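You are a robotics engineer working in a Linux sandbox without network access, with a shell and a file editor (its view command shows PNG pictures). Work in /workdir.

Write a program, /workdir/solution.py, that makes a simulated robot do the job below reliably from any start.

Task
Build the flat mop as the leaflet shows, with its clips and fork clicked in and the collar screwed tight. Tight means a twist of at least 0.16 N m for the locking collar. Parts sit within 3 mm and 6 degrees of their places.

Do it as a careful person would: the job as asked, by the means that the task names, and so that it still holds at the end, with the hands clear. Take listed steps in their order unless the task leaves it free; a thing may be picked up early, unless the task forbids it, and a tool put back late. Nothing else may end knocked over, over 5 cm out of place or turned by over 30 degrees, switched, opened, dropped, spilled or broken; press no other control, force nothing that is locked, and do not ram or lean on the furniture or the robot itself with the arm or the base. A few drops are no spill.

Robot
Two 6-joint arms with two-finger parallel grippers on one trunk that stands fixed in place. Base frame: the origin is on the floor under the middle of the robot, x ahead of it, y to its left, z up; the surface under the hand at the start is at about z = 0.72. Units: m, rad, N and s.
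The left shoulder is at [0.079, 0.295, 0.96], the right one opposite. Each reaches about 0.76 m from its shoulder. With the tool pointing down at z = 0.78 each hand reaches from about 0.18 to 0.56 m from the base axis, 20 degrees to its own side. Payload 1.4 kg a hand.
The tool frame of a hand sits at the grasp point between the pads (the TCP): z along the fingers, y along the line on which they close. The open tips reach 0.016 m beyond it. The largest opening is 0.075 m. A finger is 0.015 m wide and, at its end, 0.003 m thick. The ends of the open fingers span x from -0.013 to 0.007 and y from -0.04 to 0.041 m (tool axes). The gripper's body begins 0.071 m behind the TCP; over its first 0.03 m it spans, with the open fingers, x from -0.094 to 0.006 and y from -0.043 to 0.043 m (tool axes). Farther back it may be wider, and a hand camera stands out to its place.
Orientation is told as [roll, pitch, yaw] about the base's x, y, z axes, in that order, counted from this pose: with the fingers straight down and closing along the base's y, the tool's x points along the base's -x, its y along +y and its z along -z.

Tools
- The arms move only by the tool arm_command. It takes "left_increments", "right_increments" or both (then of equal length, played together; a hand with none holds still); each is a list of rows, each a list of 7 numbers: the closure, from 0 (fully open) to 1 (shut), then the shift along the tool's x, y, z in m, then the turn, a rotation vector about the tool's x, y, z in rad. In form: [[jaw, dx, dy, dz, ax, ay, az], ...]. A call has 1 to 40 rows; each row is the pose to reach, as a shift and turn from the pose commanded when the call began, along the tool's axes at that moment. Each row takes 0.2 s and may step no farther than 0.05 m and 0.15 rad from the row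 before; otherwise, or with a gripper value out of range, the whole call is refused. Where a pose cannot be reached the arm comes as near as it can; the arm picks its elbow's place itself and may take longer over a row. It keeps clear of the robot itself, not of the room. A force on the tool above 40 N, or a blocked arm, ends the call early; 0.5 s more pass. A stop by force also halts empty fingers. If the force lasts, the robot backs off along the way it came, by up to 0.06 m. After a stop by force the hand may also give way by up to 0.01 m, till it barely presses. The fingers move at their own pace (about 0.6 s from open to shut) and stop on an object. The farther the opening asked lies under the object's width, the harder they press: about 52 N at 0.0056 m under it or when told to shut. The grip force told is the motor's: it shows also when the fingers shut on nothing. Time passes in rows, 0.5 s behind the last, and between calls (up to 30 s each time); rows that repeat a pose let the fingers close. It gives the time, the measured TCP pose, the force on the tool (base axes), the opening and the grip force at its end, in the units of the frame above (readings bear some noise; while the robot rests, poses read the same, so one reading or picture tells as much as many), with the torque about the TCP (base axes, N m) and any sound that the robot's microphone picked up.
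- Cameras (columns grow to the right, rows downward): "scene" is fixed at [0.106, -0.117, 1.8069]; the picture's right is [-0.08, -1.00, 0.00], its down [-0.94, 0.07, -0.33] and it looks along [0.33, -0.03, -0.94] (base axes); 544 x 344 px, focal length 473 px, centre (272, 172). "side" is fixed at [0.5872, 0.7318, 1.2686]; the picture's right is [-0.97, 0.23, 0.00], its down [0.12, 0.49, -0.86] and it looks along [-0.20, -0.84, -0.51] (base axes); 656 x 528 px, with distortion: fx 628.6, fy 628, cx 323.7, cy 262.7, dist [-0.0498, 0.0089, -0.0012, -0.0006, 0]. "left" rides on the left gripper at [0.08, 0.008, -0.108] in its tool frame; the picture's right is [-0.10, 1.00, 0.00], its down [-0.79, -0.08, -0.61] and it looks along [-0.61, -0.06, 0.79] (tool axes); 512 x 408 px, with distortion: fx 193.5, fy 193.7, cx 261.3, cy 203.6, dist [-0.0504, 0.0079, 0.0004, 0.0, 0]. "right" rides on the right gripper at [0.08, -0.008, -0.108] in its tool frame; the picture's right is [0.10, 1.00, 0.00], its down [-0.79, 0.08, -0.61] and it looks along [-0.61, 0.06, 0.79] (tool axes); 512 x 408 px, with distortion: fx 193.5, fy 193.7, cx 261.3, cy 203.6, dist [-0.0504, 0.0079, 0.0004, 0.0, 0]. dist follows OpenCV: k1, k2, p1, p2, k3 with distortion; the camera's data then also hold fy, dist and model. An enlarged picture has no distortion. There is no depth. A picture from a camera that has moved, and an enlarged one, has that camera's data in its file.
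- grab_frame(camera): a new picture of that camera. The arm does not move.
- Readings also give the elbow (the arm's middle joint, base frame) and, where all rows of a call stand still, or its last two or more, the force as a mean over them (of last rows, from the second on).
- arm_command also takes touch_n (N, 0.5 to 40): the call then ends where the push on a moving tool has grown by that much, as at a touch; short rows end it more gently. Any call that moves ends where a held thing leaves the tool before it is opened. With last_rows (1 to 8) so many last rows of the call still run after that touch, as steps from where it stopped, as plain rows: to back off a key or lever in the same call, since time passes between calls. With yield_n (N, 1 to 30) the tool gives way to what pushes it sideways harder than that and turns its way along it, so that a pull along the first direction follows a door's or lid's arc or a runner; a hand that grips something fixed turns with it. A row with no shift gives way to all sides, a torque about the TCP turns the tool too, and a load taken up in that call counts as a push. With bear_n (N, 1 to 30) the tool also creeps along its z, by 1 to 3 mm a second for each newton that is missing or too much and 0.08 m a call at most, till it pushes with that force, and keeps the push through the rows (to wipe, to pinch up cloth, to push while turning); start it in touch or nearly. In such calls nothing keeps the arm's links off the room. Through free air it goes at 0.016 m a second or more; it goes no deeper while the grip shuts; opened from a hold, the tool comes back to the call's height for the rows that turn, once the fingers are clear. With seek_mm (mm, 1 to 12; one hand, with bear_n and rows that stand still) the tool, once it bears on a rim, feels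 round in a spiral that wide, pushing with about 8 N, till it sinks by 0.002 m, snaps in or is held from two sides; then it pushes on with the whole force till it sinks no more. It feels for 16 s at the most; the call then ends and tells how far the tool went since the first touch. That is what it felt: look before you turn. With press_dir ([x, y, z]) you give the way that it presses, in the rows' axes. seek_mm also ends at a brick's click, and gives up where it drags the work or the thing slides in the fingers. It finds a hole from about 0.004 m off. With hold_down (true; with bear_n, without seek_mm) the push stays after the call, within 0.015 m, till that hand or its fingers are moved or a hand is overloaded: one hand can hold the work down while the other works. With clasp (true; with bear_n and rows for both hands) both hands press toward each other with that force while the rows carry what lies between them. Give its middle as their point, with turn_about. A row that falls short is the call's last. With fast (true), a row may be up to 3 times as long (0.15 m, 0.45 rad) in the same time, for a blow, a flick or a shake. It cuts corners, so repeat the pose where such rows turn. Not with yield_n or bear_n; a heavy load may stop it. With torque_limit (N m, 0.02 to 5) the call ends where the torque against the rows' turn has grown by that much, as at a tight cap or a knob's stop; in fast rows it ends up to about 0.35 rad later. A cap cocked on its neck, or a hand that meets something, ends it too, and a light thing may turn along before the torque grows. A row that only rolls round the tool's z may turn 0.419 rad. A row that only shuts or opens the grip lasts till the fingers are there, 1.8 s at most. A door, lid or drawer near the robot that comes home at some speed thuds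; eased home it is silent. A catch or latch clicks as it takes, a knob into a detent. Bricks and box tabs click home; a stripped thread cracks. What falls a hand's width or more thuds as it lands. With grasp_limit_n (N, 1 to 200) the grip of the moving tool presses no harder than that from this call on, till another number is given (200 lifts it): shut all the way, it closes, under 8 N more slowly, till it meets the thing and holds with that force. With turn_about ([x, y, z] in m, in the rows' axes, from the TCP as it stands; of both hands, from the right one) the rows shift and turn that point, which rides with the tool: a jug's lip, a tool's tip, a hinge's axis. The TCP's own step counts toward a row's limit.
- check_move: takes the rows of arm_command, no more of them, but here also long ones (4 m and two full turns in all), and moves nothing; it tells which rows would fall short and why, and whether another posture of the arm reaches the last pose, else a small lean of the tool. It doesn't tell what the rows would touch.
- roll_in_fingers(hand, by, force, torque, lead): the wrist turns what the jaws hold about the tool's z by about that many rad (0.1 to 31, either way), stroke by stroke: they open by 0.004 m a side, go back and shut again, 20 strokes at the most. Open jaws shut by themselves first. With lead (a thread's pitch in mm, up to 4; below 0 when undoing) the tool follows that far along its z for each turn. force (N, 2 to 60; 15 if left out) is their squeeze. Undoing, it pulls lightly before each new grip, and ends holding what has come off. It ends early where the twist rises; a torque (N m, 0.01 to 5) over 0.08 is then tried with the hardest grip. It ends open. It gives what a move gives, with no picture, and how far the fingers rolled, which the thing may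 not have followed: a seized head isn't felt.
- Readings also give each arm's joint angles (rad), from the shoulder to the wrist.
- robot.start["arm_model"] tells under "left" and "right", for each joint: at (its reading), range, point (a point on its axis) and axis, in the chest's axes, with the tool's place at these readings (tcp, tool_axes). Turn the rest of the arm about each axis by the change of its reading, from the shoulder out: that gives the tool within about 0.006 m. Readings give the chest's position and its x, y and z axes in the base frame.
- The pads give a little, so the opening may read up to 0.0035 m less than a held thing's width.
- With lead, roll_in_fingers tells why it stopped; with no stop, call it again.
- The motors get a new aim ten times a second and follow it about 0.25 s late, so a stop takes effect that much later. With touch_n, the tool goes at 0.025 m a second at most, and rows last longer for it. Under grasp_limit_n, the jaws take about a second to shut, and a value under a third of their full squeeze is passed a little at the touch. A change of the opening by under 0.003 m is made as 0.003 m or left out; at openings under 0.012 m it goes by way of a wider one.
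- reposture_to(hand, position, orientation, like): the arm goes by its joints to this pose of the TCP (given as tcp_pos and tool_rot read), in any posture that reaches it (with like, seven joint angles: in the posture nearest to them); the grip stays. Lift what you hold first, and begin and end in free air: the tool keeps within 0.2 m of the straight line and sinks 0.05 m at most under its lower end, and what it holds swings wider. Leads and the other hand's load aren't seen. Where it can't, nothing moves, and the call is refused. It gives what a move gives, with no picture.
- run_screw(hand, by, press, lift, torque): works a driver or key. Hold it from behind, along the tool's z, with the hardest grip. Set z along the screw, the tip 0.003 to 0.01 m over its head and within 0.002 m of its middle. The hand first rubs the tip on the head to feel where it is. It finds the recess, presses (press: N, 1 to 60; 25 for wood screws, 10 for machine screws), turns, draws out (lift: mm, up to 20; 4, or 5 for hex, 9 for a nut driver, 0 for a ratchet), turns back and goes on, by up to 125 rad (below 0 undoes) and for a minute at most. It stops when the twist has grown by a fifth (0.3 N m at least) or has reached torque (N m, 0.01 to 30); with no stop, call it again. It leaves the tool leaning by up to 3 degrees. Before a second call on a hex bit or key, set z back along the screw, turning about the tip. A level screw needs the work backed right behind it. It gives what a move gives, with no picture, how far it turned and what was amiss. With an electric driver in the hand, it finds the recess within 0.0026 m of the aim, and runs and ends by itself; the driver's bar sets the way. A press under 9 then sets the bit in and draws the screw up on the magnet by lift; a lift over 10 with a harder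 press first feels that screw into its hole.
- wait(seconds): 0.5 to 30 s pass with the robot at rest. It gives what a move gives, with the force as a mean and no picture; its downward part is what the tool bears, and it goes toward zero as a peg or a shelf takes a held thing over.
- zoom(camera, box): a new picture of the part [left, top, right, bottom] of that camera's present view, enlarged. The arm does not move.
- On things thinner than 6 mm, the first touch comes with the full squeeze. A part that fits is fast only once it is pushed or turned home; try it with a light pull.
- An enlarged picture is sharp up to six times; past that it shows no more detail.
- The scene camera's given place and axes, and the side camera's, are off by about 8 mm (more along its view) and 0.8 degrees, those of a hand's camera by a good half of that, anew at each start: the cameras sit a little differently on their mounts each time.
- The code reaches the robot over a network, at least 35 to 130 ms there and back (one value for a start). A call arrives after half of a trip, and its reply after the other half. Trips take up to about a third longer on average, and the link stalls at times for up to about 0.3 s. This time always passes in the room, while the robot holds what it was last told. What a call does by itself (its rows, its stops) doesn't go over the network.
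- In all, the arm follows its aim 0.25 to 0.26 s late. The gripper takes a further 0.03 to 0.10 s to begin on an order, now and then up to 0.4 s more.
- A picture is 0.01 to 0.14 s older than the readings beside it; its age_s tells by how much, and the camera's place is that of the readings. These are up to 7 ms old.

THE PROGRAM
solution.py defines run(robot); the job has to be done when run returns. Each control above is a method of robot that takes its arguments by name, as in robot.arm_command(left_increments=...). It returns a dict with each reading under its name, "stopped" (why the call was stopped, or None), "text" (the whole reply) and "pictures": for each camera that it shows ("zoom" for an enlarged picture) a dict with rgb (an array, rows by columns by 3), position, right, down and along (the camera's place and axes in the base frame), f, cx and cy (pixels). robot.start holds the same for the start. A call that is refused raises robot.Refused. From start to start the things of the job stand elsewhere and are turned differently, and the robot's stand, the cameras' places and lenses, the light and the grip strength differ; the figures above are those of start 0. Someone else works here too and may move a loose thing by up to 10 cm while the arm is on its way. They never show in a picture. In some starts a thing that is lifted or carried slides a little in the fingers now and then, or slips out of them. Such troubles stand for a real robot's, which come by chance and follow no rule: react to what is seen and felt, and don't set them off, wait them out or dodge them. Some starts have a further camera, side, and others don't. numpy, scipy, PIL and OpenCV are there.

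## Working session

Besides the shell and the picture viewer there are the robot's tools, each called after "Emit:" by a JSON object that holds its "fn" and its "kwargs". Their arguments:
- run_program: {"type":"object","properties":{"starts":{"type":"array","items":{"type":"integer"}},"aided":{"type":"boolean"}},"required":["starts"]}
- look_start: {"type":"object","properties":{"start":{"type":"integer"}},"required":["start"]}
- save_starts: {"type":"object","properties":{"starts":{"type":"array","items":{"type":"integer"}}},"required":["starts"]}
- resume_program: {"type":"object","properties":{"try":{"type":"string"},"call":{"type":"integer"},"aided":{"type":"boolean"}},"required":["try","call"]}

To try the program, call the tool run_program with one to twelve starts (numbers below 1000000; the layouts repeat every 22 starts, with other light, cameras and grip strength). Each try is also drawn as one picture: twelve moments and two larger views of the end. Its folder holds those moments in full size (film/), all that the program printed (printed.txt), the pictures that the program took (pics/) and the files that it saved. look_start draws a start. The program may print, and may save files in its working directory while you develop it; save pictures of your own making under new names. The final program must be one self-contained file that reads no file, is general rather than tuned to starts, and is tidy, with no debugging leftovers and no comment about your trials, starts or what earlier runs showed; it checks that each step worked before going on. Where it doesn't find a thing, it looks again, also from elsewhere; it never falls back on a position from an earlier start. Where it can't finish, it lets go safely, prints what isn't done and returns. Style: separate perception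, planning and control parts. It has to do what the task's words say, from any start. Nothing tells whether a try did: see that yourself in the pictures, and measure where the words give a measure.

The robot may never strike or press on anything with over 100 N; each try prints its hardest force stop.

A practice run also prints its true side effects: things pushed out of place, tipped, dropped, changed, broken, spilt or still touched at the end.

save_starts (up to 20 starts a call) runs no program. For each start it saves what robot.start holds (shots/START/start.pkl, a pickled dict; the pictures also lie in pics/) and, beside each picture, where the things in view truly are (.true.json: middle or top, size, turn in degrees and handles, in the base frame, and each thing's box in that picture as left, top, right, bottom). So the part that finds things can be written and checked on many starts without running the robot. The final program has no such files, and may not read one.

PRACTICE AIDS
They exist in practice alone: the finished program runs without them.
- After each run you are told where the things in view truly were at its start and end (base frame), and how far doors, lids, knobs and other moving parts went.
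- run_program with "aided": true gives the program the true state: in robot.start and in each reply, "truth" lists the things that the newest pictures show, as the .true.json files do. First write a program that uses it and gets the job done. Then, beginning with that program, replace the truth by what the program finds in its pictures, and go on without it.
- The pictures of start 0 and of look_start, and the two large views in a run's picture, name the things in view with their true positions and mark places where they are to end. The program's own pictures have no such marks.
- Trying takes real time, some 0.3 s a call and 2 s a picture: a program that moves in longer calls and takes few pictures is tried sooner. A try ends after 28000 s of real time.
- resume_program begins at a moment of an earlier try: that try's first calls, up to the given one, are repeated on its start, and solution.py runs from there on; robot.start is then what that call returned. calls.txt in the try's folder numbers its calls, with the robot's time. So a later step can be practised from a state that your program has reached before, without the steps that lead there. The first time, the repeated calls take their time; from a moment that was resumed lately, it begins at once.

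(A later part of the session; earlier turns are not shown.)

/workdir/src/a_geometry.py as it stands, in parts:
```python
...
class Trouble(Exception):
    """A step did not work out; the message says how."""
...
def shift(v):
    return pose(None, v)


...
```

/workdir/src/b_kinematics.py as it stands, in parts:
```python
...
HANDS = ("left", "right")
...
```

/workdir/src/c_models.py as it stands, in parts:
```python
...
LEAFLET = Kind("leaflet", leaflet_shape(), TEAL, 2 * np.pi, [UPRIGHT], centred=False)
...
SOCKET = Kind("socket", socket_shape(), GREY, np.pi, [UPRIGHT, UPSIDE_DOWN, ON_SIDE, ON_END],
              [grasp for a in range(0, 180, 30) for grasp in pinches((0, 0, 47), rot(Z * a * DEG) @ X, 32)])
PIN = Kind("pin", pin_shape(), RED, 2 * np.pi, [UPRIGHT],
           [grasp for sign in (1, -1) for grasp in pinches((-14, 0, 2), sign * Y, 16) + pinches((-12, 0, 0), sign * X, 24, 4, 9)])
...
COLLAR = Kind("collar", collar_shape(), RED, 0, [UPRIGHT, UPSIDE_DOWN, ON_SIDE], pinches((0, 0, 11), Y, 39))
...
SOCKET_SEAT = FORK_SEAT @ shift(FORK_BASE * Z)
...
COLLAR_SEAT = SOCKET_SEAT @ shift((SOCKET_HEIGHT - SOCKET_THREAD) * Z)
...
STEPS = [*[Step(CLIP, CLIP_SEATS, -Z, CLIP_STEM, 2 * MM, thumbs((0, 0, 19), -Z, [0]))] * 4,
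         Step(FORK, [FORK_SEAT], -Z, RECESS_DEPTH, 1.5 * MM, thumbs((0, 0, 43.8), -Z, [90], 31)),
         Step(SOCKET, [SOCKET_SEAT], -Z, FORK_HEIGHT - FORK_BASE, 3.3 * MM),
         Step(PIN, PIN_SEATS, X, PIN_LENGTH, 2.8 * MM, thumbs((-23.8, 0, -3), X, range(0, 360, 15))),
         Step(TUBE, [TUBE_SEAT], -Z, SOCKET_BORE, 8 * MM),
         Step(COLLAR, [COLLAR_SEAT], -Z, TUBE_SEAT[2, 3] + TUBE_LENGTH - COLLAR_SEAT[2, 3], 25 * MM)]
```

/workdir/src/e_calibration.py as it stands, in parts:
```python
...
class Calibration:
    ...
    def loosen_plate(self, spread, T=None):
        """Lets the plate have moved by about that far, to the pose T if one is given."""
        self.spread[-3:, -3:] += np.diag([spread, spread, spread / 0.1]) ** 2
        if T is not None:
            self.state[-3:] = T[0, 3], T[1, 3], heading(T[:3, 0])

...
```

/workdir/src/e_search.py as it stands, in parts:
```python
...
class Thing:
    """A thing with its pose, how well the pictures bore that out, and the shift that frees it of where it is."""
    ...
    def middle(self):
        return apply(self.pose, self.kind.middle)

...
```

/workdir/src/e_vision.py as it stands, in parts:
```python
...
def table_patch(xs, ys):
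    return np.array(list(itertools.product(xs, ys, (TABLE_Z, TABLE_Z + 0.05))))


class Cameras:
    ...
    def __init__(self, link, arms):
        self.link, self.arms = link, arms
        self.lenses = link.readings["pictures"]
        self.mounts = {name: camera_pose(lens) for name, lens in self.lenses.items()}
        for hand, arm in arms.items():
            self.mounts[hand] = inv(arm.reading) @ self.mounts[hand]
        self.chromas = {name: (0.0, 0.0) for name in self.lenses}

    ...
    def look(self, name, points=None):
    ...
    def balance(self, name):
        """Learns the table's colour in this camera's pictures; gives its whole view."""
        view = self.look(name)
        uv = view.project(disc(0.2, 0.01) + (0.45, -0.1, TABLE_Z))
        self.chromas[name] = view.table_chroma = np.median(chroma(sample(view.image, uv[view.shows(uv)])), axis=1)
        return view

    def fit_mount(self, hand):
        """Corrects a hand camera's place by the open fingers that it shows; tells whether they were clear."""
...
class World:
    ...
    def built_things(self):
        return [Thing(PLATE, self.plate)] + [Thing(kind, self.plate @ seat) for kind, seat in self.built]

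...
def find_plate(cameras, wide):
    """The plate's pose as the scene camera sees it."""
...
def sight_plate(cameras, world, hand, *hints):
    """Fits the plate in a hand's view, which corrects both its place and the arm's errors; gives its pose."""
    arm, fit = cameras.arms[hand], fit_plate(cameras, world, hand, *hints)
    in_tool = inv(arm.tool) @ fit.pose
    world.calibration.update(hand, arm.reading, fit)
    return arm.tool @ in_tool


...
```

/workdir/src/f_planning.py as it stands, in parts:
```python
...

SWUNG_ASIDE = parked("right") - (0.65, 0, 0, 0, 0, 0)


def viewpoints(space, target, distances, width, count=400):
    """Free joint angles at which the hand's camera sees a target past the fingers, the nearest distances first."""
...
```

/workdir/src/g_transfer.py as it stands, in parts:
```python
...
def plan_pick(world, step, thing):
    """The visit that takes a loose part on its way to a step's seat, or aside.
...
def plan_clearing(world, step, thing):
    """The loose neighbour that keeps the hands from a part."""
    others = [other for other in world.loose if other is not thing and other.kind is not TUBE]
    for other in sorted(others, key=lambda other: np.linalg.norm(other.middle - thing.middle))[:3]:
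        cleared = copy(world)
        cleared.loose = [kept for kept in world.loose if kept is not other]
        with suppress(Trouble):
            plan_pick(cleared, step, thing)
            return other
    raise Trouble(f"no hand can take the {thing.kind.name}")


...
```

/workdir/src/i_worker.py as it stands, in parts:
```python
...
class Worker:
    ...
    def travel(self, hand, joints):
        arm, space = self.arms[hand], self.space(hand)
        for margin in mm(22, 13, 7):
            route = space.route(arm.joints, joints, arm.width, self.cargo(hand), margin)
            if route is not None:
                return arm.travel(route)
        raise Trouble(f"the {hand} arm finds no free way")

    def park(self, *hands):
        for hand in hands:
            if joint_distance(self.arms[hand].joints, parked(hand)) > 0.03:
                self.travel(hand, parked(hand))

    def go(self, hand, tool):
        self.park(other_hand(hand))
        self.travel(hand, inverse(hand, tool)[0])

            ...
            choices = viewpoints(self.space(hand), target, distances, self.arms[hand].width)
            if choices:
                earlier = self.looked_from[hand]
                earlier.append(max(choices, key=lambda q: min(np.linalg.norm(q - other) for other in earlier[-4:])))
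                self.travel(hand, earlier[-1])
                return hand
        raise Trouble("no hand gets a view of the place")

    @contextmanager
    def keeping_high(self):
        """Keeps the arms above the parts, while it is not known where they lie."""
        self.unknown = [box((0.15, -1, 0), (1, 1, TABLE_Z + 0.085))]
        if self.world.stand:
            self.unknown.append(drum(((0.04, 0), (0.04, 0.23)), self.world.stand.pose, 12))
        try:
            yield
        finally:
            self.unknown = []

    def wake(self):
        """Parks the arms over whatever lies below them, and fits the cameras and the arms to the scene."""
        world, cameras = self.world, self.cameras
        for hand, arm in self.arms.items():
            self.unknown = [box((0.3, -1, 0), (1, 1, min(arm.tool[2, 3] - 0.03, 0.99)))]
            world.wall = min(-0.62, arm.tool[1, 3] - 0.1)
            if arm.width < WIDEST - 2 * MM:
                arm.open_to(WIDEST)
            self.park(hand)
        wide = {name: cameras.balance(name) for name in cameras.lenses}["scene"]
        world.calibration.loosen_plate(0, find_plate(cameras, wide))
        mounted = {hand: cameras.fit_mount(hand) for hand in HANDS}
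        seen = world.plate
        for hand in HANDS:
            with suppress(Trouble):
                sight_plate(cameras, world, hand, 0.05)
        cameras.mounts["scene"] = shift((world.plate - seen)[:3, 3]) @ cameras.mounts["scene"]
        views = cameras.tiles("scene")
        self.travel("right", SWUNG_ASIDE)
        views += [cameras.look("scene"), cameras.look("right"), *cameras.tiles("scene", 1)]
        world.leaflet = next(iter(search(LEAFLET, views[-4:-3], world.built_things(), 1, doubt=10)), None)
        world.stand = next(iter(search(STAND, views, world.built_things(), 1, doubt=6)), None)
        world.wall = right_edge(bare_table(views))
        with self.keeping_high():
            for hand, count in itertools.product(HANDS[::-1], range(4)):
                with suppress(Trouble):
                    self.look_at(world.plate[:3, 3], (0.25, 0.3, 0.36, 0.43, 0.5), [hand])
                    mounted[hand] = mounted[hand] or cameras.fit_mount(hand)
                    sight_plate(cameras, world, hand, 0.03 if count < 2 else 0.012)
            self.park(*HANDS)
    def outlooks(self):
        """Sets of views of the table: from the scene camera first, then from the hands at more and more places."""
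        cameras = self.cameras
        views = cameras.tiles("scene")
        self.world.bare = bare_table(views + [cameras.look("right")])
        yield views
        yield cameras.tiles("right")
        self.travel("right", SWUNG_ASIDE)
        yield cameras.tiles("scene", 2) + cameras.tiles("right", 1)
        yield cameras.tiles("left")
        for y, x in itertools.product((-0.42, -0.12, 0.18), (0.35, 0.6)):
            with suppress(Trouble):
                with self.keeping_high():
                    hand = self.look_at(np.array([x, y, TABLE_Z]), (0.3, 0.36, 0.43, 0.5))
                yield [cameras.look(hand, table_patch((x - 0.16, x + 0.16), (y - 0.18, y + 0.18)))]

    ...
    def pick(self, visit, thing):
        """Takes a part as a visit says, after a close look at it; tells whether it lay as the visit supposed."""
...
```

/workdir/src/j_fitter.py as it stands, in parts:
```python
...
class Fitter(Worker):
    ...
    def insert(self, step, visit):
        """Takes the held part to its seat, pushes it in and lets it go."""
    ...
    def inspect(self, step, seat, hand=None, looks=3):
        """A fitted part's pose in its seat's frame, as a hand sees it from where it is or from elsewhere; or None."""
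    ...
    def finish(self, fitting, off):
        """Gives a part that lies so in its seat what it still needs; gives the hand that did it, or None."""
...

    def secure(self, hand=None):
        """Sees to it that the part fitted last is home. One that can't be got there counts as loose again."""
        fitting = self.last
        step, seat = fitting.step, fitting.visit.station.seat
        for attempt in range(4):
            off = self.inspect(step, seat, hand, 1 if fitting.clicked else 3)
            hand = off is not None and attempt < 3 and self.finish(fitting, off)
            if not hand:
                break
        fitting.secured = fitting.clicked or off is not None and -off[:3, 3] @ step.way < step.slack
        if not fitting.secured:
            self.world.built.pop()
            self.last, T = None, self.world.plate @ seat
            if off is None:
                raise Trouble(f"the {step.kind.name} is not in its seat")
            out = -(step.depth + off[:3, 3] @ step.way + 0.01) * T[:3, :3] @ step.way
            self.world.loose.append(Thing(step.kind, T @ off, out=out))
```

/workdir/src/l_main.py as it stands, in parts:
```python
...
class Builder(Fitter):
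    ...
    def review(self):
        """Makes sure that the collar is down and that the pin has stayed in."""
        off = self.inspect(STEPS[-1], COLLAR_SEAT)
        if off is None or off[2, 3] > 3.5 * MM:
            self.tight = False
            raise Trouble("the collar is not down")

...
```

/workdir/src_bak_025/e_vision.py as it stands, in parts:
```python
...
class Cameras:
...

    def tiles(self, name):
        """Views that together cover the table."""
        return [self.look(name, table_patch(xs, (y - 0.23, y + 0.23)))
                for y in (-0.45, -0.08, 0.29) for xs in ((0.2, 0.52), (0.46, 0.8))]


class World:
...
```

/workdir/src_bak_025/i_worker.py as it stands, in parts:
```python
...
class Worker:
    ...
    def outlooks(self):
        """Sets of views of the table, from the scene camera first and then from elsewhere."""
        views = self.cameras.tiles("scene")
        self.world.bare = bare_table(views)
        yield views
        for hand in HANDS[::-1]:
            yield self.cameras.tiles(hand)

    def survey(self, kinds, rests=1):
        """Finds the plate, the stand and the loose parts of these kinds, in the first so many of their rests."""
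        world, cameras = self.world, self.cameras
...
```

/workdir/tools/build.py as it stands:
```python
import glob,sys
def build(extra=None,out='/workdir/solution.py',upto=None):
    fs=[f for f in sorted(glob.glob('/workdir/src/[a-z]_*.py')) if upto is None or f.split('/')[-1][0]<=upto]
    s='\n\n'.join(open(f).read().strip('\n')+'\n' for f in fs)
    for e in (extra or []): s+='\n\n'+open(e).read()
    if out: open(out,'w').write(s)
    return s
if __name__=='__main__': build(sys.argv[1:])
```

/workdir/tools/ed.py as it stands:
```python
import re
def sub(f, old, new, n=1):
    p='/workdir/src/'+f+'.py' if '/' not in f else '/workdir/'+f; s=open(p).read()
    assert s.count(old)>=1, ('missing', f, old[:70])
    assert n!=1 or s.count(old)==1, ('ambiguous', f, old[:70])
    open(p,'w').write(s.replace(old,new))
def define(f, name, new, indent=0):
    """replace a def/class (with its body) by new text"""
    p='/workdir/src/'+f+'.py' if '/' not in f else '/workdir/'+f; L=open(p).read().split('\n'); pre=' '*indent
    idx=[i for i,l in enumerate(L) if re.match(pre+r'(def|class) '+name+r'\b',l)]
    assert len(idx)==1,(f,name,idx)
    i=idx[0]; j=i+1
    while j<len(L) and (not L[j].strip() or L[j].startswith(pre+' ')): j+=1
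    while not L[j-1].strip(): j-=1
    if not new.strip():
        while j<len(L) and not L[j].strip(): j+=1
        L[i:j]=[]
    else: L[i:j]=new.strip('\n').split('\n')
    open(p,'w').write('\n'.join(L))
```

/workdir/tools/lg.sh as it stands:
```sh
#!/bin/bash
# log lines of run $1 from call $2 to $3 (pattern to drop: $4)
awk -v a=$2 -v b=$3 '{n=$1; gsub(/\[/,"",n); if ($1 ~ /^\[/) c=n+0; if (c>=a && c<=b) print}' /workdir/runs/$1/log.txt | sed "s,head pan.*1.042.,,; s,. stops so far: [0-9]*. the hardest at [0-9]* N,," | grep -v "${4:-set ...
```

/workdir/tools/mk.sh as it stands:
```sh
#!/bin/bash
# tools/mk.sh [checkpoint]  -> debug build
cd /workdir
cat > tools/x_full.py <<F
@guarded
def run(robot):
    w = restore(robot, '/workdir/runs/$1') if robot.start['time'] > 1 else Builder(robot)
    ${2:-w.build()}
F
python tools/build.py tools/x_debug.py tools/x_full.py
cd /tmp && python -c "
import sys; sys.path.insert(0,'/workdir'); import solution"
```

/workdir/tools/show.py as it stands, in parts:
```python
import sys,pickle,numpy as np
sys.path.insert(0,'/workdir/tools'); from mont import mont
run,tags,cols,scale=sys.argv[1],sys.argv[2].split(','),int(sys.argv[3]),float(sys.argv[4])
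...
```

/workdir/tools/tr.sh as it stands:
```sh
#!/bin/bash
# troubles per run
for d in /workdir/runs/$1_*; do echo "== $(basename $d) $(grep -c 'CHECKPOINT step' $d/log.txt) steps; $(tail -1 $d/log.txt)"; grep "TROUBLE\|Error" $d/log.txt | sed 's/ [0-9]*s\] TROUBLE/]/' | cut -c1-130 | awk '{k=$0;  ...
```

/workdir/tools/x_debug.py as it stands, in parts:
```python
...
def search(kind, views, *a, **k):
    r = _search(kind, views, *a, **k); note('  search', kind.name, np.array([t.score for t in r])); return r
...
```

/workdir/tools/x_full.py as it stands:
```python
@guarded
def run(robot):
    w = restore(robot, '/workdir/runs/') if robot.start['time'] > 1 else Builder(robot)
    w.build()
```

```bash
cd /workdir && cat > /tmp/e6.py <<'E'
import sys; sys.path.insert(0,'/workdir/tools')
from ed import *
define('f_planning','parked','''
def parked(hand, inward=-0.35):
    """Joint angles with the arm folded back, its camera looking down, and turned that far toward the middle."""
    return np.array([-inward if hand == "left" else inward, -0.75, 2.2, 1.05, 0, 0])
''')
sub('f_planning','''SWUNG_ASIDE = parked("right") - (0.65, 0, 0, 0, 0, 0)


''','')
sub('i_worker','''    def go(self, hand, tool):''','''    @contextmanager
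    def overlooking(self, hand):
        """Turns a parked hand's camera to the middle of the table for a while."""
        self.travel(hand, parked(hand, 0.3))
        yield
        self.park(hand)

    def go(self, hand, tool):''')
sub('i_worker','''        wide = {name: cameras.balance(name) for name in cameras.lenses}["scene"]
        world.calibration.loosen_plate(0, find_plate(cameras, wide))
        mounted = {hand: cameras.fit_mount(hand) for hand in HANDS}
        seen = world.plate
        for hand in HANDS:
            with suppress(Trouble):
                sight_plate(cameras, world, hand, 0.05)
        cameras.mounts["scene"] = shift((world.plate - seen)[:3, 3]) @ cameras.mounts["scene"]
        views = cameras.tiles("scene")
        self.travel("right", SWUNG_ASIDE)
        views += [cameras.look("scene"), cameras.look("right"), *cameras.tiles("scene", 1)]
        world.leaflet = next(iter(search(LEAFLET, views[-4:-3], world.built_things(), 1, doubt=10)), None)
''','''        wide = cameras.balance("scene")
        world.calibration.loosen_plate(0, find_plate(cameras, wide))
        seen, mounted = world.plate, {}
        for hand in HANDS:
            with self.overlooking(hand), suppress(Trouble):
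                cameras.balance(hand)
                mounted[hand] = cameras.fit_mount(hand)
                sight_plate(cameras, world, hand, 0.05)
        wide.camera = cameras.mounts["scene"] = shift((world.plate - seen)[:3, 3]) @ cameras.mounts["scene"]
        views = cameras.tiles("scene") + [cameras.look("right")]
        world.leaflet = next(iter(search(LEAFLET, [wide], world.built_things(), 1, doubt=10)), None)
''')
sub('i_worker','''        yield cameras.tiles("right")
        self.travel("right", SWUNG_ASIDE)
        yield cameras.tiles("scene", 2) + cameras.tiles("right", 1)
        yield cameras.tiles("left")
''','''        for hand in HANDS[::-1]:
            with self.overlooking(hand):
                views = cameras.tiles(hand)
            yield views
''')
sub('i_worker','''            with suppress(Trouble):
                sight_plate(cameras, world, hand, 0.03)
        correction''','''            with self.overlooking(hand), suppress(Trouble):
                sight_plate(cameras, world, hand, 0.03)
                break
        correction''')
define('e_vision','tiles','''
    def tiles(self, name):
        """Views that together cover the table."""
        return [self.look(name, table_patch(xs, (y - 0.23, y + 0.23)))
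                for y in (-0.45, -0.08, 0.29) for xs in ((0.2, 0.52), (0.46, 0.8))]
''',4)
sub('e_vision','self.lenses = link.readings["pictures"]','self.lenses = {name: link.readings["pictures"][name] for name in ("scene", *HANDS)}')
E
python /tmp/e6.py; tools/mk.sh
```

```text
(no output)
```

```bash
cd /workdir && cat > /tmp/e7.py <<'E'
import sys; sys.path.insert(0,'/workdir/tools')
from ed import *
define('j_fitter','secure','''
    def secure(self, hand=None):
        """Sees to it that the part fitted last is home. One that can't be got there counts as loose again."""
        world, fitting = self.world, self.last
        step, seat = fitting.step, fitting.visit.station.seat
        for attempt in range(4):
            off = self.inspect(step, seat, hand, 1 if fitting.clicked else 3)
            helper = off is not None and attempt < 3 and self.finish(fitting, off)
            if not helper:
                break
            hand = helper
        no_socket = step.kind is PIN and self.inspect(STEP_OF[SOCKET], SOCKET_SEAT, hand) is None
        fitting.secured = not no_socket and (fitting.clicked or off is not None and -off[:3, 3] @ step.way < step.slack)
        if fitting.secured:
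            return
        del world.built[-1 - no_socket:]
        self.last, T = None, world.plate @ seat
        if off is None:
            raise Trouble(f"the {step.kind.name} is not in its seat")
        part = Thing(step.kind, T @ off, out=-(step.depth + off[:3, 3] @ step.way + 0.01) * T[:3, :3] @ step.way)
        world.loose.append(part)
        if no_socket:
            self.pick(plan_pick(world, None, part), part)
            raise Trouble("the socket has fallen out of the fork")
''',4)
open('/workdir/src/c_models.py','a').write("STEP_OF = {step.kind: step for step in STEPS}\n")
sub('l_main','self.inspect(STEPS[-1], COLLAR_SEAT)','self.inspect(STEP_OF[COLLAR], COLLAR_SEAT)')
E
python /tmp/e7.py; tools/mk.sh
```

```text
(no output)
```

Emit:
{"fn": "run_program", "kwargs": {"starts": [7,8,9,10], "aided": true}}

```text
start 7: the program ran to its end; ended at 1702 s after 989 calls; force stops 0; side effects: none; picture: runs/027_start7/film.png
truly, at the start (base frame, m): mop plate middle [0.409, -0.045, 0.729], turned 0.0 degrees; handle socket middle [0.421, -0.249, 0.759], turned -46.0 degrees; pivot pin middle [0.436, -0.326, 0.728], turned 151.0 degrees; handle tube middle [0.575, -0.222, 0.834], turned -80.0 degrees; cloth clip middle [0.392, 0.312, 0.73], turned 156.0 degrees; cloth clip middle [0.629, 0.001, 0.73], turned 110.0 degrees; cloth clip middle [0.495, 0.203, 0.73], turned -143.0 degrees; cloth clip middle [0.546, 0.108, 0.73], turned 71.0 degrees; swivel fork middle [0.356, 0.185, 0.736], turned 109.0 degrees; locking collar middle [0.477, -0.187, 0.733], turned 83.0 degrees; handle stand middle [0.575, -0.222, 0.745], turned -80.0 degrees
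truly, at the end (base frame, m): mop plate middle [0.409, -0.045, 0.729], turned -1.0 degrees; handle socket middle [0.409, -0.045, 0.783], turned 176.0 degrees; pivot pin middle [0.42, -0.046, 0.762], turned -1.0 degrees; handle tube middle [0.409, -0.045, 0.888], turned -47.0 degrees; cloth clip middle [0.505, -0.024, 0.739], turned -54.0 degrees; cloth clip middle [0.314, -0.067, 0.739], turned 147.0 degrees; cloth clip middle [0.315, -0.021, 0.739], turned -39.0 degrees; cloth clip middle [0.504, -0.07, 0.739], turned 23.0 degrees; swivel fork middle [0.409, -0.045, 0.751], turned -1.0 degrees; locking collar middle [0.409, -0.045, 0.817], turned 162.0 degrees; brown card box right lid wing middle [0.482, 0.521, 0.721], turned to 0.0 degrees (shut 90.0, open 0.0)
truly, parts that move: brown card box right lid wing turns from 90 (shut) to 0 (open) degrees: 0 at the start, 0 to 0 on the way, 0 at the end; brown card box lid flap turns from 90 (shut) to 0 (open) degrees: 0 at the start, 0 to 0 on the way, 0 at the end; brown card box lid turns from 90 (shut) to 0 (open) degrees: 0 at the start, 0 to 0 on the way, 0 at the end; brown card box left lid wing turns from 90 (shut) to 0 (open) degrees: 0 at the start, 0 to 0 on the way, 0 at the end; brown card box right back ear turns from 90 (shut) to 0 (open) degrees: 0 at the start, 0 to 0 on the way, 0 at the end; brown card box back wall turns from 90 (shut) to 0 (open) degrees: -0 at the start, -0 to -0 on the way, -0 at the end

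start 8: the program ran to its end; ended at 1476 s after 990 calls; force stops 0; side effects: none; picture: runs/027_start8/film.png
truly, at the start (base frame, m): mop plate middle [0.458, -0.11, 0.729], turned -90.0 degrees; handle socket middle [0.581, 0.0, 0.759], turned -130.0 degrees; pivot pin middle [0.658, -0.214, 0.728], turned -69.0 degrees; handle tube middle [0.444, -0.36, 0.834], turned -91.0 degrees; cloth clip middle [0.45, 0.165, 0.73], turned -40.0 degrees; cloth clip middle [0.363, 0.098, 0.73], turned 134.0 degrees; cloth clip middle [0.436, 0.078, 0.73], turned 141.0 degrees; cloth clip middle [0.36, -0.254, 0.73], turned 141.0 degrees; swivel fork middle [0.651, 0.039, 0.736], turned -74.0 degrees; locking collar middle [0.574, -0.237, 0.733], turned 83.0 degrees; brown card box right back ear middle [0.422, 0.478, 0.721], turned to 0.0 degrees (shut 90.0, open 0.0); brown card box right lid wing middle [0.432, 0.371, 0.721], turned to 0.0 degrees (shut 90.0, open 0.0); brown card box right side middle [0.422, 0.587, 0.721], turned to 0.0 degrees (shut 90.0, open 0.0); handle stand middle [0.444, -0.36, 0.745], turned -91.0 degrees; brown card box back wall middle [0.533, 0.478, 0.721], turned to -0.0 degrees (shut 90.0, open 0.0); brown card box lid middle [0.533, 0.374, 0.721], turned to 0.0 degrees (shut 90.0, open 0.0)
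truly, at the end (base frame, m): mop plate middle [0.459, -0.111, 0.729], turned -90.0 degrees; handle socket middle [0.459, -0.111, 0.783], turned -91.0 degrees; pivot pin middle [0.459, -0.122, 0.762], turned -89.0 degrees; handle tube middle [0.459, -0.111, 0.888], turned 147.0 degrees; cloth clip middle [0.482, -0.206, 0.739], turned 16.0 degrees; cloth clip middle [0.482, -0.016, 0.739], turned -6.0 degrees; cloth clip middle [0.436, -0.016, 0.739], turned -19.0 degrees; cloth clip middle [0.436, -0.206, 0.739], turned 138.0 degrees; swivel fork middle [0.459, -0.111, 0.751], turned 91.0 degrees; locking collar middle [0.443, -0.358, 0.783], turned 99.0 degrees; handle stand middle [0.444, -0.36, 0.745], turned -91.0 degrees; brown card box right lid wing middle [0.432, 0.371, 0.721], turned to 0.0 degrees (shut 90.0, open 0.0); brown card box right back ear middle [0.422, 0.478, 0.721], turned to 0.0 degrees (shut 90.0, open 0.0); brown card box right side middle [0.422, 0.587, 0.721], turned to 0.0 degrees (shut 90.0, open 0.0); brown card box lid middle [0.533, 0.374, 0.721], turned to 0.0 degrees (shut 90.0, open 0.0); brown card box lid flap middle [0.533, 0.275, 0.721], turned to 0.0 degrees (shut 90.0, open 0.0)
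truly, parts that move: brown card box right back ear turns from 90 (shut) to 0 (open) degrees: 0 at the start, 0 to 0 on the way, 0 at the end; brown card box right lid wing turns from 90 (shut) to 0 (open) degrees: 0 at the start, 0 to 0 on the way, 0 at the end; brown card box right side turns from 90 (shut) to 0 (open) degrees: 0 at the start, 0 to 0 on the way, 0 at the end; brown card box back wall turns from 90 (shut) to 0 (open) degrees: -0 at the start, -0 to -0 on the way, -0 at the end; brown card box lid turns from 90 (shut) to 0 (open) degrees: 0 at the start, 0 to 0 on the way, 0 at the end; brown card box lid flap turns from 90 (shut) to 0 (open) degrees: 0 at the start, 0 to 0 on the way, 0 at the end; brown card box left lid wing turns from 90 (shut) to 0 (open) degrees: 0 at the start, 0 to 0 on the way, 0 at the end; brown card box left back ear turns from 90 (shut) to 0 (open) degrees: 0 at the start, 0 to 0 on the way, 0 at the end

start 9: the program ran to its end; ended at 1295 s after 259 calls; force stops 0; side effects: none; picture: runs/027_start9/film.png
truly, at the start (base frame, m): mop plate middle [0.349, -0.416, 0.729], turned -74.0 degrees; handle socket middle [0.532, -0.322, 0.759], turned -126.0 degrees; pivot pin middle [0.479, -0.39, 0.728], turned -84.0 degrees; handle tube middle [0.538, -0.509, 0.834], turned -92.0 degrees; cloth clip middle [0.366, -0.18, 0.73], turned 18.0 degrees; cloth clip middle [0.54, -0.169, 0.73], turned 156.0 degrees; cloth clip middle [0.621, -0.262, 0.73], turned 28.0 degrees; cloth clip middle [0.349, -0.102, 0.73], turned 5.0 degrees; swivel fork middle [0.559, 0.054, 0.736], turned -9.0 degrees; locking collar middle [0.589, -0.41, 0.733], turned 11.0 degrees; brown card box right back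 ear middle [0.422, 0.378, 0.721], turned to 0.0 degrees (shut 90.0, open 0.0); brown card box right lid wing middle [0.432, 0.271, 0.721], turned to 0.0 degrees (shut 90.0, open 0.0); brown card box right side middle [0.422, 0.487, 0.721], turned to 0.0 degrees (shut 90.0, open 0.0); brown card box back wall middle [0.533, 0.378, 0.721], turned to -0.0 degrees (shut 90.0, open 0.0); brown card box lid middle [0.533, 0.274, 0.721], turned to 0.0 degrees (shut 90.0, open 0.0); brown card box middle [0.533, 0.487, 0.721], turned 180.0 degrees
truly, at the end (base frame, m): mop plate middle [0.349, -0.416, 0.729], turned -74.0 degrees; handle socket middle [0.532, -0.322, 0.759], turned -126.0 degrees; pivot pin middle [0.479, -0.39, 0.728], turned -84.0 degrees; handle tube middle [0.538, -0.509, 0.834], turned -92.0 degrees; cloth clip middle [0.366, -0.18, 0.73], turned 18.0 degrees; cloth clip middle [0.54, -0.169, 0.73], turned 156.0 degrees; cloth clip middle [0.621, -0.262, 0.73], turned 28.0 degrees; cloth clip middle [0.349, -0.102, 0.73], turned 5.0 degrees; swivel fork middle [0.559, 0.054, 0.736], turned -9.0 degrees; locking collar middle [0.589, -0.41, 0.733], turned 11.0 degrees; brown card box right back ear middle [0.422, 0.378, 0.721], turned to 0.0 degrees (shut 90.0, open 0.0); brown card box right lid wing middle [0.432, 0.271, 0.721], turned to 0.0 degrees (shut 90.0, open 0.0); brown card box right side middle [0.422, 0.487, 0.721], turned to 0.0 degrees (shut 90.0, open 0.0); brown card box back wall middle [0.533, 0.378, 0.721], turned to -0.0 degrees (shut 90.0, open 0.0); brown card box right front ear middle [0.422, 0.597, 0.721], turned to -0.0 degrees (shut 90.0, open 0.0); brown card box lid middle [0.533, 0.274, 0.721], turned to 0.0 degrees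 (shut 90.0, open 0.0)
truly, parts that move: brown card box right back ear turns from 90 (shut) to 0 (open) degrees: 0 at the start, 0 to 0 on the way, 0 at the end; brown card box right lid wing turns from 90 (shut) to 0 (open) degrees: 0 at the start, 0 to 0 on the way, 0 at the end; brown card box right side turns from 90 (shut) to 0 (open) degrees: 0 at the start, 0 to 0 on the way, 0 at the end; brown card box back wall turns from 90 (shut) to 0 (open) degrees: -0 at the start, -0 to -0 on the way, -0 at the end; brown card box lid turns from 90 (shut) to 0 (open) degrees: 0 at the start, 0 to 0 on the way, 0 at the end; brown card box right front ear turns from 90 (shut) to 0 (open) degrees: -0 at the start, -0 to -0 on the way, -0 at the end; brown card box lid flap turns from 90 (shut) to 0 (open) degrees: 0 at the start, 0 to 0 on the way, 0 at the end; brown card box left lid wing turns from 90 (shut) to 0 (open) degrees: 0 at the start, 0 to 0 on the way, 0 at the end

start 10: the program ran to its end; ended at 1499 s after 912 calls; force stops 0; side effects: none; picture: runs/027_start10/film.png
truly, at the start (base frame, m): mop plate middle [0.434, -0.162, 0.729], turned 30.0 degrees; handle socket middle [0.457, -0.32, 0.759], turned 105.0 degrees; pivot pin middle [0.716, -0.194, 0.728], turned 158.0 degrees; handle tube middle [0.549, -0.399, 0.834], turned -110.0 degrees; cloth clip middle [0.499, 0.085, 0.73], turned -88.0 degrees; cloth clip middle [0.441, 0.045, 0.73], turned -83.0 degrees; cloth clip middle [0.621, -0.092, 0.73], turned 168.0 degrees; cloth clip middle [0.72, 0.083, 0.73], turned 35.0 degrees; swivel fork middle [0.356, 0.121, 0.736], turned 83.0 degrees; locking collar middle [0.31, -0.406, 0.733], turned 99.0 degrees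; handle stand middle [0.549, -0.399, 0.745], turned -110.0 degrees; brown card box lid flap middle [0.533, 0.275, 0.721], turned to 0.0 degrees (shut 90.0, open 0.0); brown card box right lid wing middle [0.432, 0.371, 0.721], turned to 0.0 degrees (shut 90.0, open 0.0)
truly, at the end (base frame, m): mop plate middle [0.473, -0.142, 0.729], turned 30.0 degrees; handle socket middle [0.472, -0.142, 0.783], turned 30.0 degrees; pivot pin middle [0.431, -0.165, 0.755], turned -151.0 degrees; handle tube middle [0.549, -0.399, 0.834], turned -110.0 degrees; cloth clip middle [0.379, -0.169, 0.739], turned 82.0 degrees; cloth clip middle [0.567, -0.115, 0.739], turned 103.0 degrees; cloth clip middle [0.544, -0.075, 0.739], turned 70.0 degrees; cloth clip middle [0.402, -0.209, 0.739], turned -8.0 degrees; swivel fork middle [0.473, -0.142, 0.751], turned 29.0 degrees; locking collar middle [0.31, -0.406, 0.733], turned 99.0 degrees; brown card box right lid wing middle [0.432, 0.371, 0.721], turned to 0.0 degrees (shut 90.0, open 0.0); brown card box right back ear middle [0.422, 0.478, 0.721], turned to 0.0 degrees (shut 90.0, open 0.0); handle stand middle [0.549, -0.399, 0.745], turned -110.0 degrees; brown card box right side middle [0.422, 0.587, 0.721], turned to 0.0 degrees (shut 90.0, open 0.0); brown card box lid middle [0.533, 0.374, 0.721], turned to 0.0 degrees (shut 90.0, open 0.0); brown card box lid flap middle [0.533, 0.275, 0.721], turned to 0.0 degrees (shut 90.0, open 0.0)
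truly, parts that move: brown card box lid flap turns from 90 (shut) to 0 (open) degrees: 0 at the start, 0 to 0 on the way, 0 at the end; brown card box right lid wing turns from 90 (shut) to 0 (open) degrees: 0 at the start, 0 to 0 on the way, 0 at the end; brown card box right back ear turns from 90 (shut) to 0 (open) degrees: 0 at the start, 0 to 0 on the way, 0 at the end; brown card box right side turns from 90 (shut) to 0 (open) degrees: 0 at the start, 0 to 0 on the way, 0 at the end; brown card box lid turns from 90 (shut) to 0 (open) degrees: 0 at the start, 0 to 0 on the way, 0 at the end; brown card box left lid wing turns from 90 (shut) to 0 (open) degrees: 0 at the start, 0 to 0 on the way, 0 at the end; brown card box back wall turns from 90 (shut) to 0 (open) degrees: -0 at the start, -0 to -0 on the way, -0 at the end; brown card box left back ear turns from 90 (shut) to 0 (open) degrees: 0 at the start, 0 to 0 on the way, 0 at the end
```

```bash
cd /workdir; tools/tr.sh 027 12; grep -h "wall" runs/027*/log.txt | awk '{print $NF}' | uniq -c
```

```text
== 027_start10 16 steps; [912 212s] END
[426] the plate is not where it was
[498] the pin is not in its seat
[543] no pin is in sight
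[590] the pin is not where it was +
[684] no pin is in sight
[731] the pin is not where it was
[777] no pin is in sight + + +
== 027_start7 10 steps; [989 115s] END
[81] the fingers met something on the way to the clip
== 027_start8 19 steps; [990 116s] END
[126] the fingers missed the clip
[518] the fingers met something on the way to the collar
[578] the collar is not where it was +
[684] no collar is in sight + +
[839] the collar is not where it was
[891] no collar is in sight
[947] the collar is not where it was +
== 027_start9 10 steps; [259 1526s] END
[63] no hand can take the clip +
[105] arm_command was refused: row 1 steps farther than a row can; nothing moved
[129] no hand can take the clip +
[173] arm_command was refused: row 1 steps farther than a row can; nothing moved +
[215] no hand can take the clip
[237] arm_command was refused: row 1 steps farther than a row can; nothing moved +
     11 -0.747
      2 -0.573
     11 -0.738
     10 -0.825
```

```bash
cd /workdir && tools/lg.sh 027_start9 20 107 "settle\|cmd .*| $\|PRINT\|search\|CHECKP" 150 | head -42; grep "^\[6[0-9] " runs/027_start9/log.txt | tail -3 | cut -c1-80
```

```text
[23] plate 0.78 0.84 n360 err [9.8 7.3 -0.4] true [0.349, -0.416, 0.729] yaw -74.0 tilt 0 yaw 106.5
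[25] plate 0.70 0.73 n360 err [11.3 5.4 0.5] true [0.349, -0.416, 0.729] yaw -74.0 tilt 0 yaw 106.3
[27] plate 0.73 0.77 n359 err [10.6 6.9 -0.3] true [0.349, -0.416, 0.729] yaw -74.0 tilt 0 yaw 106.7
[29] plate 0.73 0.77 n359 err [10.8 6.7 -0.2] true [0.349, -0.416, 0.729] yaw -74.0 tilt 0 yaw 106.7
[35] plate 1.00 0.97 n378 err [-3.8 -4.8 3.9] true [0.349, -0.416, 0.729] yaw -74.0 tilt 0 yaw 106.5
[37] plate 0.98 0.98 n321 err [3.7 -1.5 2.8] true [0.349, -0.416, 0.729] yaw -74.0 tilt 0 yaw 105.9
[39] plate 0.96 0.97 n358 err [5.9 3.5 -1.3] true [0.349, -0.416, 0.729] yaw -74.0 tilt 0 yaw 106.0
[42] plate 0.98 0.97 n199 
[44] plate 1.00 0.99 n161 err [5.2 2.3 -0.6] true [0.349, -0.416, 0.729] yaw -74.0 tilt 0 yaw 105.9
[52] found tube 0.650 [0.54 -0.51 0.83] err [4.6 3.8 0.4] true [0.538, -0.509, 0.834] yaw -92.0 tilt 0
[52] found clip 0.709 [0.54 -0.17 0.73] err [3.6 3.5 -0.7] true [0.54, -0.169, 0.73] yaw 156.0 tilt 0
[52] found clip 0.665 [0.37 -0.18 0.73] err [4.2 2.9 -0.7] true [0.366, -0.18, 0.73] yaw 18.0 tilt 0
[52] found clip 0.619 [0.63 -0.26 0.73] err [4.7 4.1 -0.7] true [0.621, -0.262, 0.73] yaw 28.0 tilt 0
[52] found clip 0.612 [0.35 -0.1 0.73] err [3.2 2.1 -0.7] true [0.349, -0.102, 0.73] yaw 5.0 tilt 0
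[52] found collar 0.705 [0.59 -0.41 0.73] err [4.5 3. 0.7] true [0.589, -0.41, 0.733] yaw 11.0 tilt 0
[52] found pin 0.804 [0.48 -0.39 0.73] err [4.8 2.8 -0.1] true [0.479, -0.39, 0.728] yaw -84.0 tilt 0
[52] found fork 0.659 [0.56 0.06 0.74] err [1.6 1.2 1.1] true [0.559, 0.054, 0.736] yaw -9.0 tilt 90
[52] found socket 0.653 [0.54 -0.32 0.76] err [4.5 3.7 0.1] true [0.532, -0.322, 0.759] yaw -126.0 tilt 0
[52] found stand 0.823 [0.54 -0.51 0.75] err [5.3 3.3 0.4] true [0.538, -0.509, 0.745] yaw -92.0 tilt 0
[52] found leaflet 0.307 [0.33 -0.47 0.89] 
[52] wall -0.825
[54] thing 0.95 0.97 n87 clip err [9.4 1.5 -0.4] true [0.54, -0.169, 0.73] yaw 156.0 tilt 0 yaw 9.7
[57] thing 0.85 0.94 n86 clip err [5.6 1.2 -1.1] true [0.366, -0.18, 0.73] yaw 18.0 tilt 0 yaw -8.8
[60] thing 0.98 0.97 n88 clip err [10.8 -4.8 -0.5] true [0.621, -0.262, 0.73] yaw 28.0 tilt 0 yaw 6.9
[63] thing 0.96 0.96 n85 clip err [5.8 4.7 -0.6] true [0.349, -0.102, 0.73] yaw 5.0 tilt 0 yaw -6.5
[63] TROUBLE no hand can take the clip
[66] plate 0.96 0.99 n185 
[68] plate 1.00 0.99 n168 err [4.4 2. -1.4] true [0.349, -0.416, 0.729] yaw -74.0 tilt 0 yaw 106.0
[76] found tube 0.650 [0.54 -0.51 0.83] err [3.1 3.9 0.8] true [0.538, -0.509, 0.834] yaw -92.0 tilt 0
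[76] found clip 0.660 [0.37 -0.18 0.73] err [3.7 2.2 -0.7] true [0.366, -0.18, 0.73] yaw 18.0 tilt 0
[76] found clip 0.630 [0.54 -0.17 0.73] err [2.6 2.7 -0.7] true [0.54, -0.169, 0.73] yaw 156.0 tilt 0
[76] found clip 0.625 [0.35 -0.1 0.73] err [2.8 1.7 -0.7] true [0.349, -0.102, 0.73] yaw 5.0 tilt 0
[76] found clip 0.598 [0.62 -0.26 0.73] err [4. 3.5 -0.7] true [0.621, -0.262, 0.73] yaw 28.0 tilt 0
[76] found collar 0.662 [0.59 -0.41 0.73] err [3.4 2.4 0.6] true [0.589, -0.41, 0.733] yaw 11.0 tilt 0
[76] found pin 0.813 [0.48 -0.39 0.73] err [3.8 2.2 -0.1] true [0.479, -0.39, 0.728] yaw -84.0 tilt 0
[76] found fork 0.658 [0.56 0.05 0.74] err [1.1 0.2 1.2] true [0.559, 0.054, 0.736] yaw -9.0 tilt 90
[76] found socket 0.632 [0.53 -0.32 0.76] err [2.5 2.4 0.2] true [0.532, -0.322, 0.759] yaw -126.0 tilt 0
[76] found stand 0.834 [0.54 -0.51 0.75] err [3.9 2.7 0.8] true [0.538, -0.509, 0.745] yaw -92.0 tilt 0
[76] found leaflet 0.307 [0.33 -0.47 0.89] 
[76] wall -0.825
[78] thing 0.90 0.97 n78 clip err [6. 4.1 -0.2] true [0.366, -0.18, 0.73] yaw 18.0 tilt 0 yaw -6.0
[81] thing 0.97 0.96 n87 clip err [4.3 -2.4 0.] true [0.54, -0.169, 0.73] yaw 156.0 tilt 0 yaw 13.8
[63 226s] CHECKPOINT trouble
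[66 227s]   plate 0.96 0.99 n185 
[68 227s]   plate 1.00 0.99 n168 err [ 4.4  2.  -1.4] true [0.349, -0.416, 0.729
```

```bash
cd /workdir && tools/lg.sh 027_start7 68 81 "cmd .*| $\|PRINT\|search\|CHECKP" 150 | head -20; echo; tools/lg.sh 027_start8 113 126 "PRINT\|search\|CHECKP" 150; echo;  tools/lg.sh 027_start8 484 580 "PRINT\|search\|CHECKP\|cmd .*| $\|plate\|settle" 150
```

```text
[71] thing 0.98 0.94 n87 clip err [4.4 1.1 0.3] true [0.423, 0.087, 0.73] yaw 140.0 tilt 0 yaw 0.5
[71] plan l0,l0 cost 0.300 at [0.43 0.09 0.75] spare 81
[74] settle [1.88 -1.44 2.98]
[75] thing 0.92 0.97 n80 clip err [0.6 1.2 0.8] true [0.423, 0.087, 0.73] yaw 140.0 tilt 0 yaw 1.1
[76] settle [1.43 1.81 1.41]
[77] settle [0.61 -0.07 1.81]
[78] pick miss [-4.5 1.76 -3.69]
[81] TROUBLE the fingers met something on the way to the clip

[113] SEATED clip [-0.28 -0.21 0.77 0.55 0.28 0.03] 0.666 err [1. 2.5 0.3] true [0.435, -0.015, 0.739] yaw -19.0 tilt 0
[113] plan r0,r0 cost 0.368 at [0.37 0.1 0.75] spare 44
[116] cmd right 1 {} F [-1.2 -0.6 -0.5] T [-0.02 -0.03 -0.01] w 48.3 | 
[118] settle [-1.6 1.2 0.16]
[119] thing 0.94 0.97 n80 clip err [1.2 2.2 1.9] true [0.363, 0.098, 0.73] yaw 134.0 tilt 0 yaw 13.1
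[120] settle [0.97 1.73 3.11]
[121] settle [-0.26 -0.46 -0.04]
[122] pick miss [1.26 -0.64 1.08]
[123] cmd right 1 {} F [-6.1 -4.1 2.1] T [-0.01 -0.07 -0.02] w 0.0 | 
[125] cmd right 1 {} F [1.6 2.3 -0.7] T [-0.03 0.04 -0.02] w 48.6 | 
[126] TROUBLE the fingers missed the clip

[489] thing 0.84 0.77 n149 collar err [0.9 -1.3 1.1] true [0.574, -0.237, 0.733] yaw 83.0 tilt 0 yaw -0.7
[493] pick miss [0.41 -2.43 3.05]
[496] slid? 0.718 0.745 [2.32 -0. -2.27] -5.901
[496] load 0.79 0.84 n132 [1.18 0.13 -1.08 0.08 -0.41 -0.01] err [0.2 0.3 1.2] true [0.572, -0.237, 0.754] yaw 83.0 tilt 1
[496] plan r-2,r-47,r-48 cost 5.514 at [0.44 -0.36 0.79] spare 131
[499] slid? 0.765 0.799 [1.52 0.19 -1.63] -0.134
[499] load 0.87 0.81 n132 [1.34 0.19 -1.36 -0.03 -0.1 -0.02] err [-0. -1.7 0.6] true [0.443, -0.353, 0.804] yaw 99.0 tilt 1
[502] down [-0.87 -1.09 -0.38] [-0.3 -0.1 -1.]
[506] thing 0.88 0.74 n151 collar err [-0.9 -0.8 1.4] true [0.443, -0.358, 0.783] yaw 99.0 tilt 0 yaw -87.5
[506] plan r-48,r-48 cost 3.009 at [0.44 -0.37 0.79] spare 116
[512] thing 0.94 0.87 n147 collar err [-1.7 0.7 0.4] true [0.443, -0.358, 0.783] yaw 99.0 tilt 0 yaw -90.7
[515] pick miss [2.68 -0.99 5.37]
[518] TROUBLE the fingers met something on the way to the collar
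[571] found collar 0.361 [0.5 -0.48 0.73] err [56.5 -119.5 -49.4] true [0.443, -0.358, 0.783] yaw 99.0 tilt 0
[571] found stand 0.718 [0.44 -0.36 0.75] err [0.4 1.2 2.1] true [0.444, -0.36, 0.745] yaw -91.0 tilt 0
[571] found leaflet 0.791 [0.81 -0.49 0.86] 
[571] wall -0.738
[571] plan r-37,r52,l26,l-63 cost 7.774 at [0.49 -0.48 0.74] spare 105
[578] thing 0.01 0.00 n96 collar err [40.9 -130.1 -49.4] true [0.443, -0.358, 0.783] yaw 99.0 tilt 0 yaw -12.1
[578] TROUBLE the collar is not where it was
```

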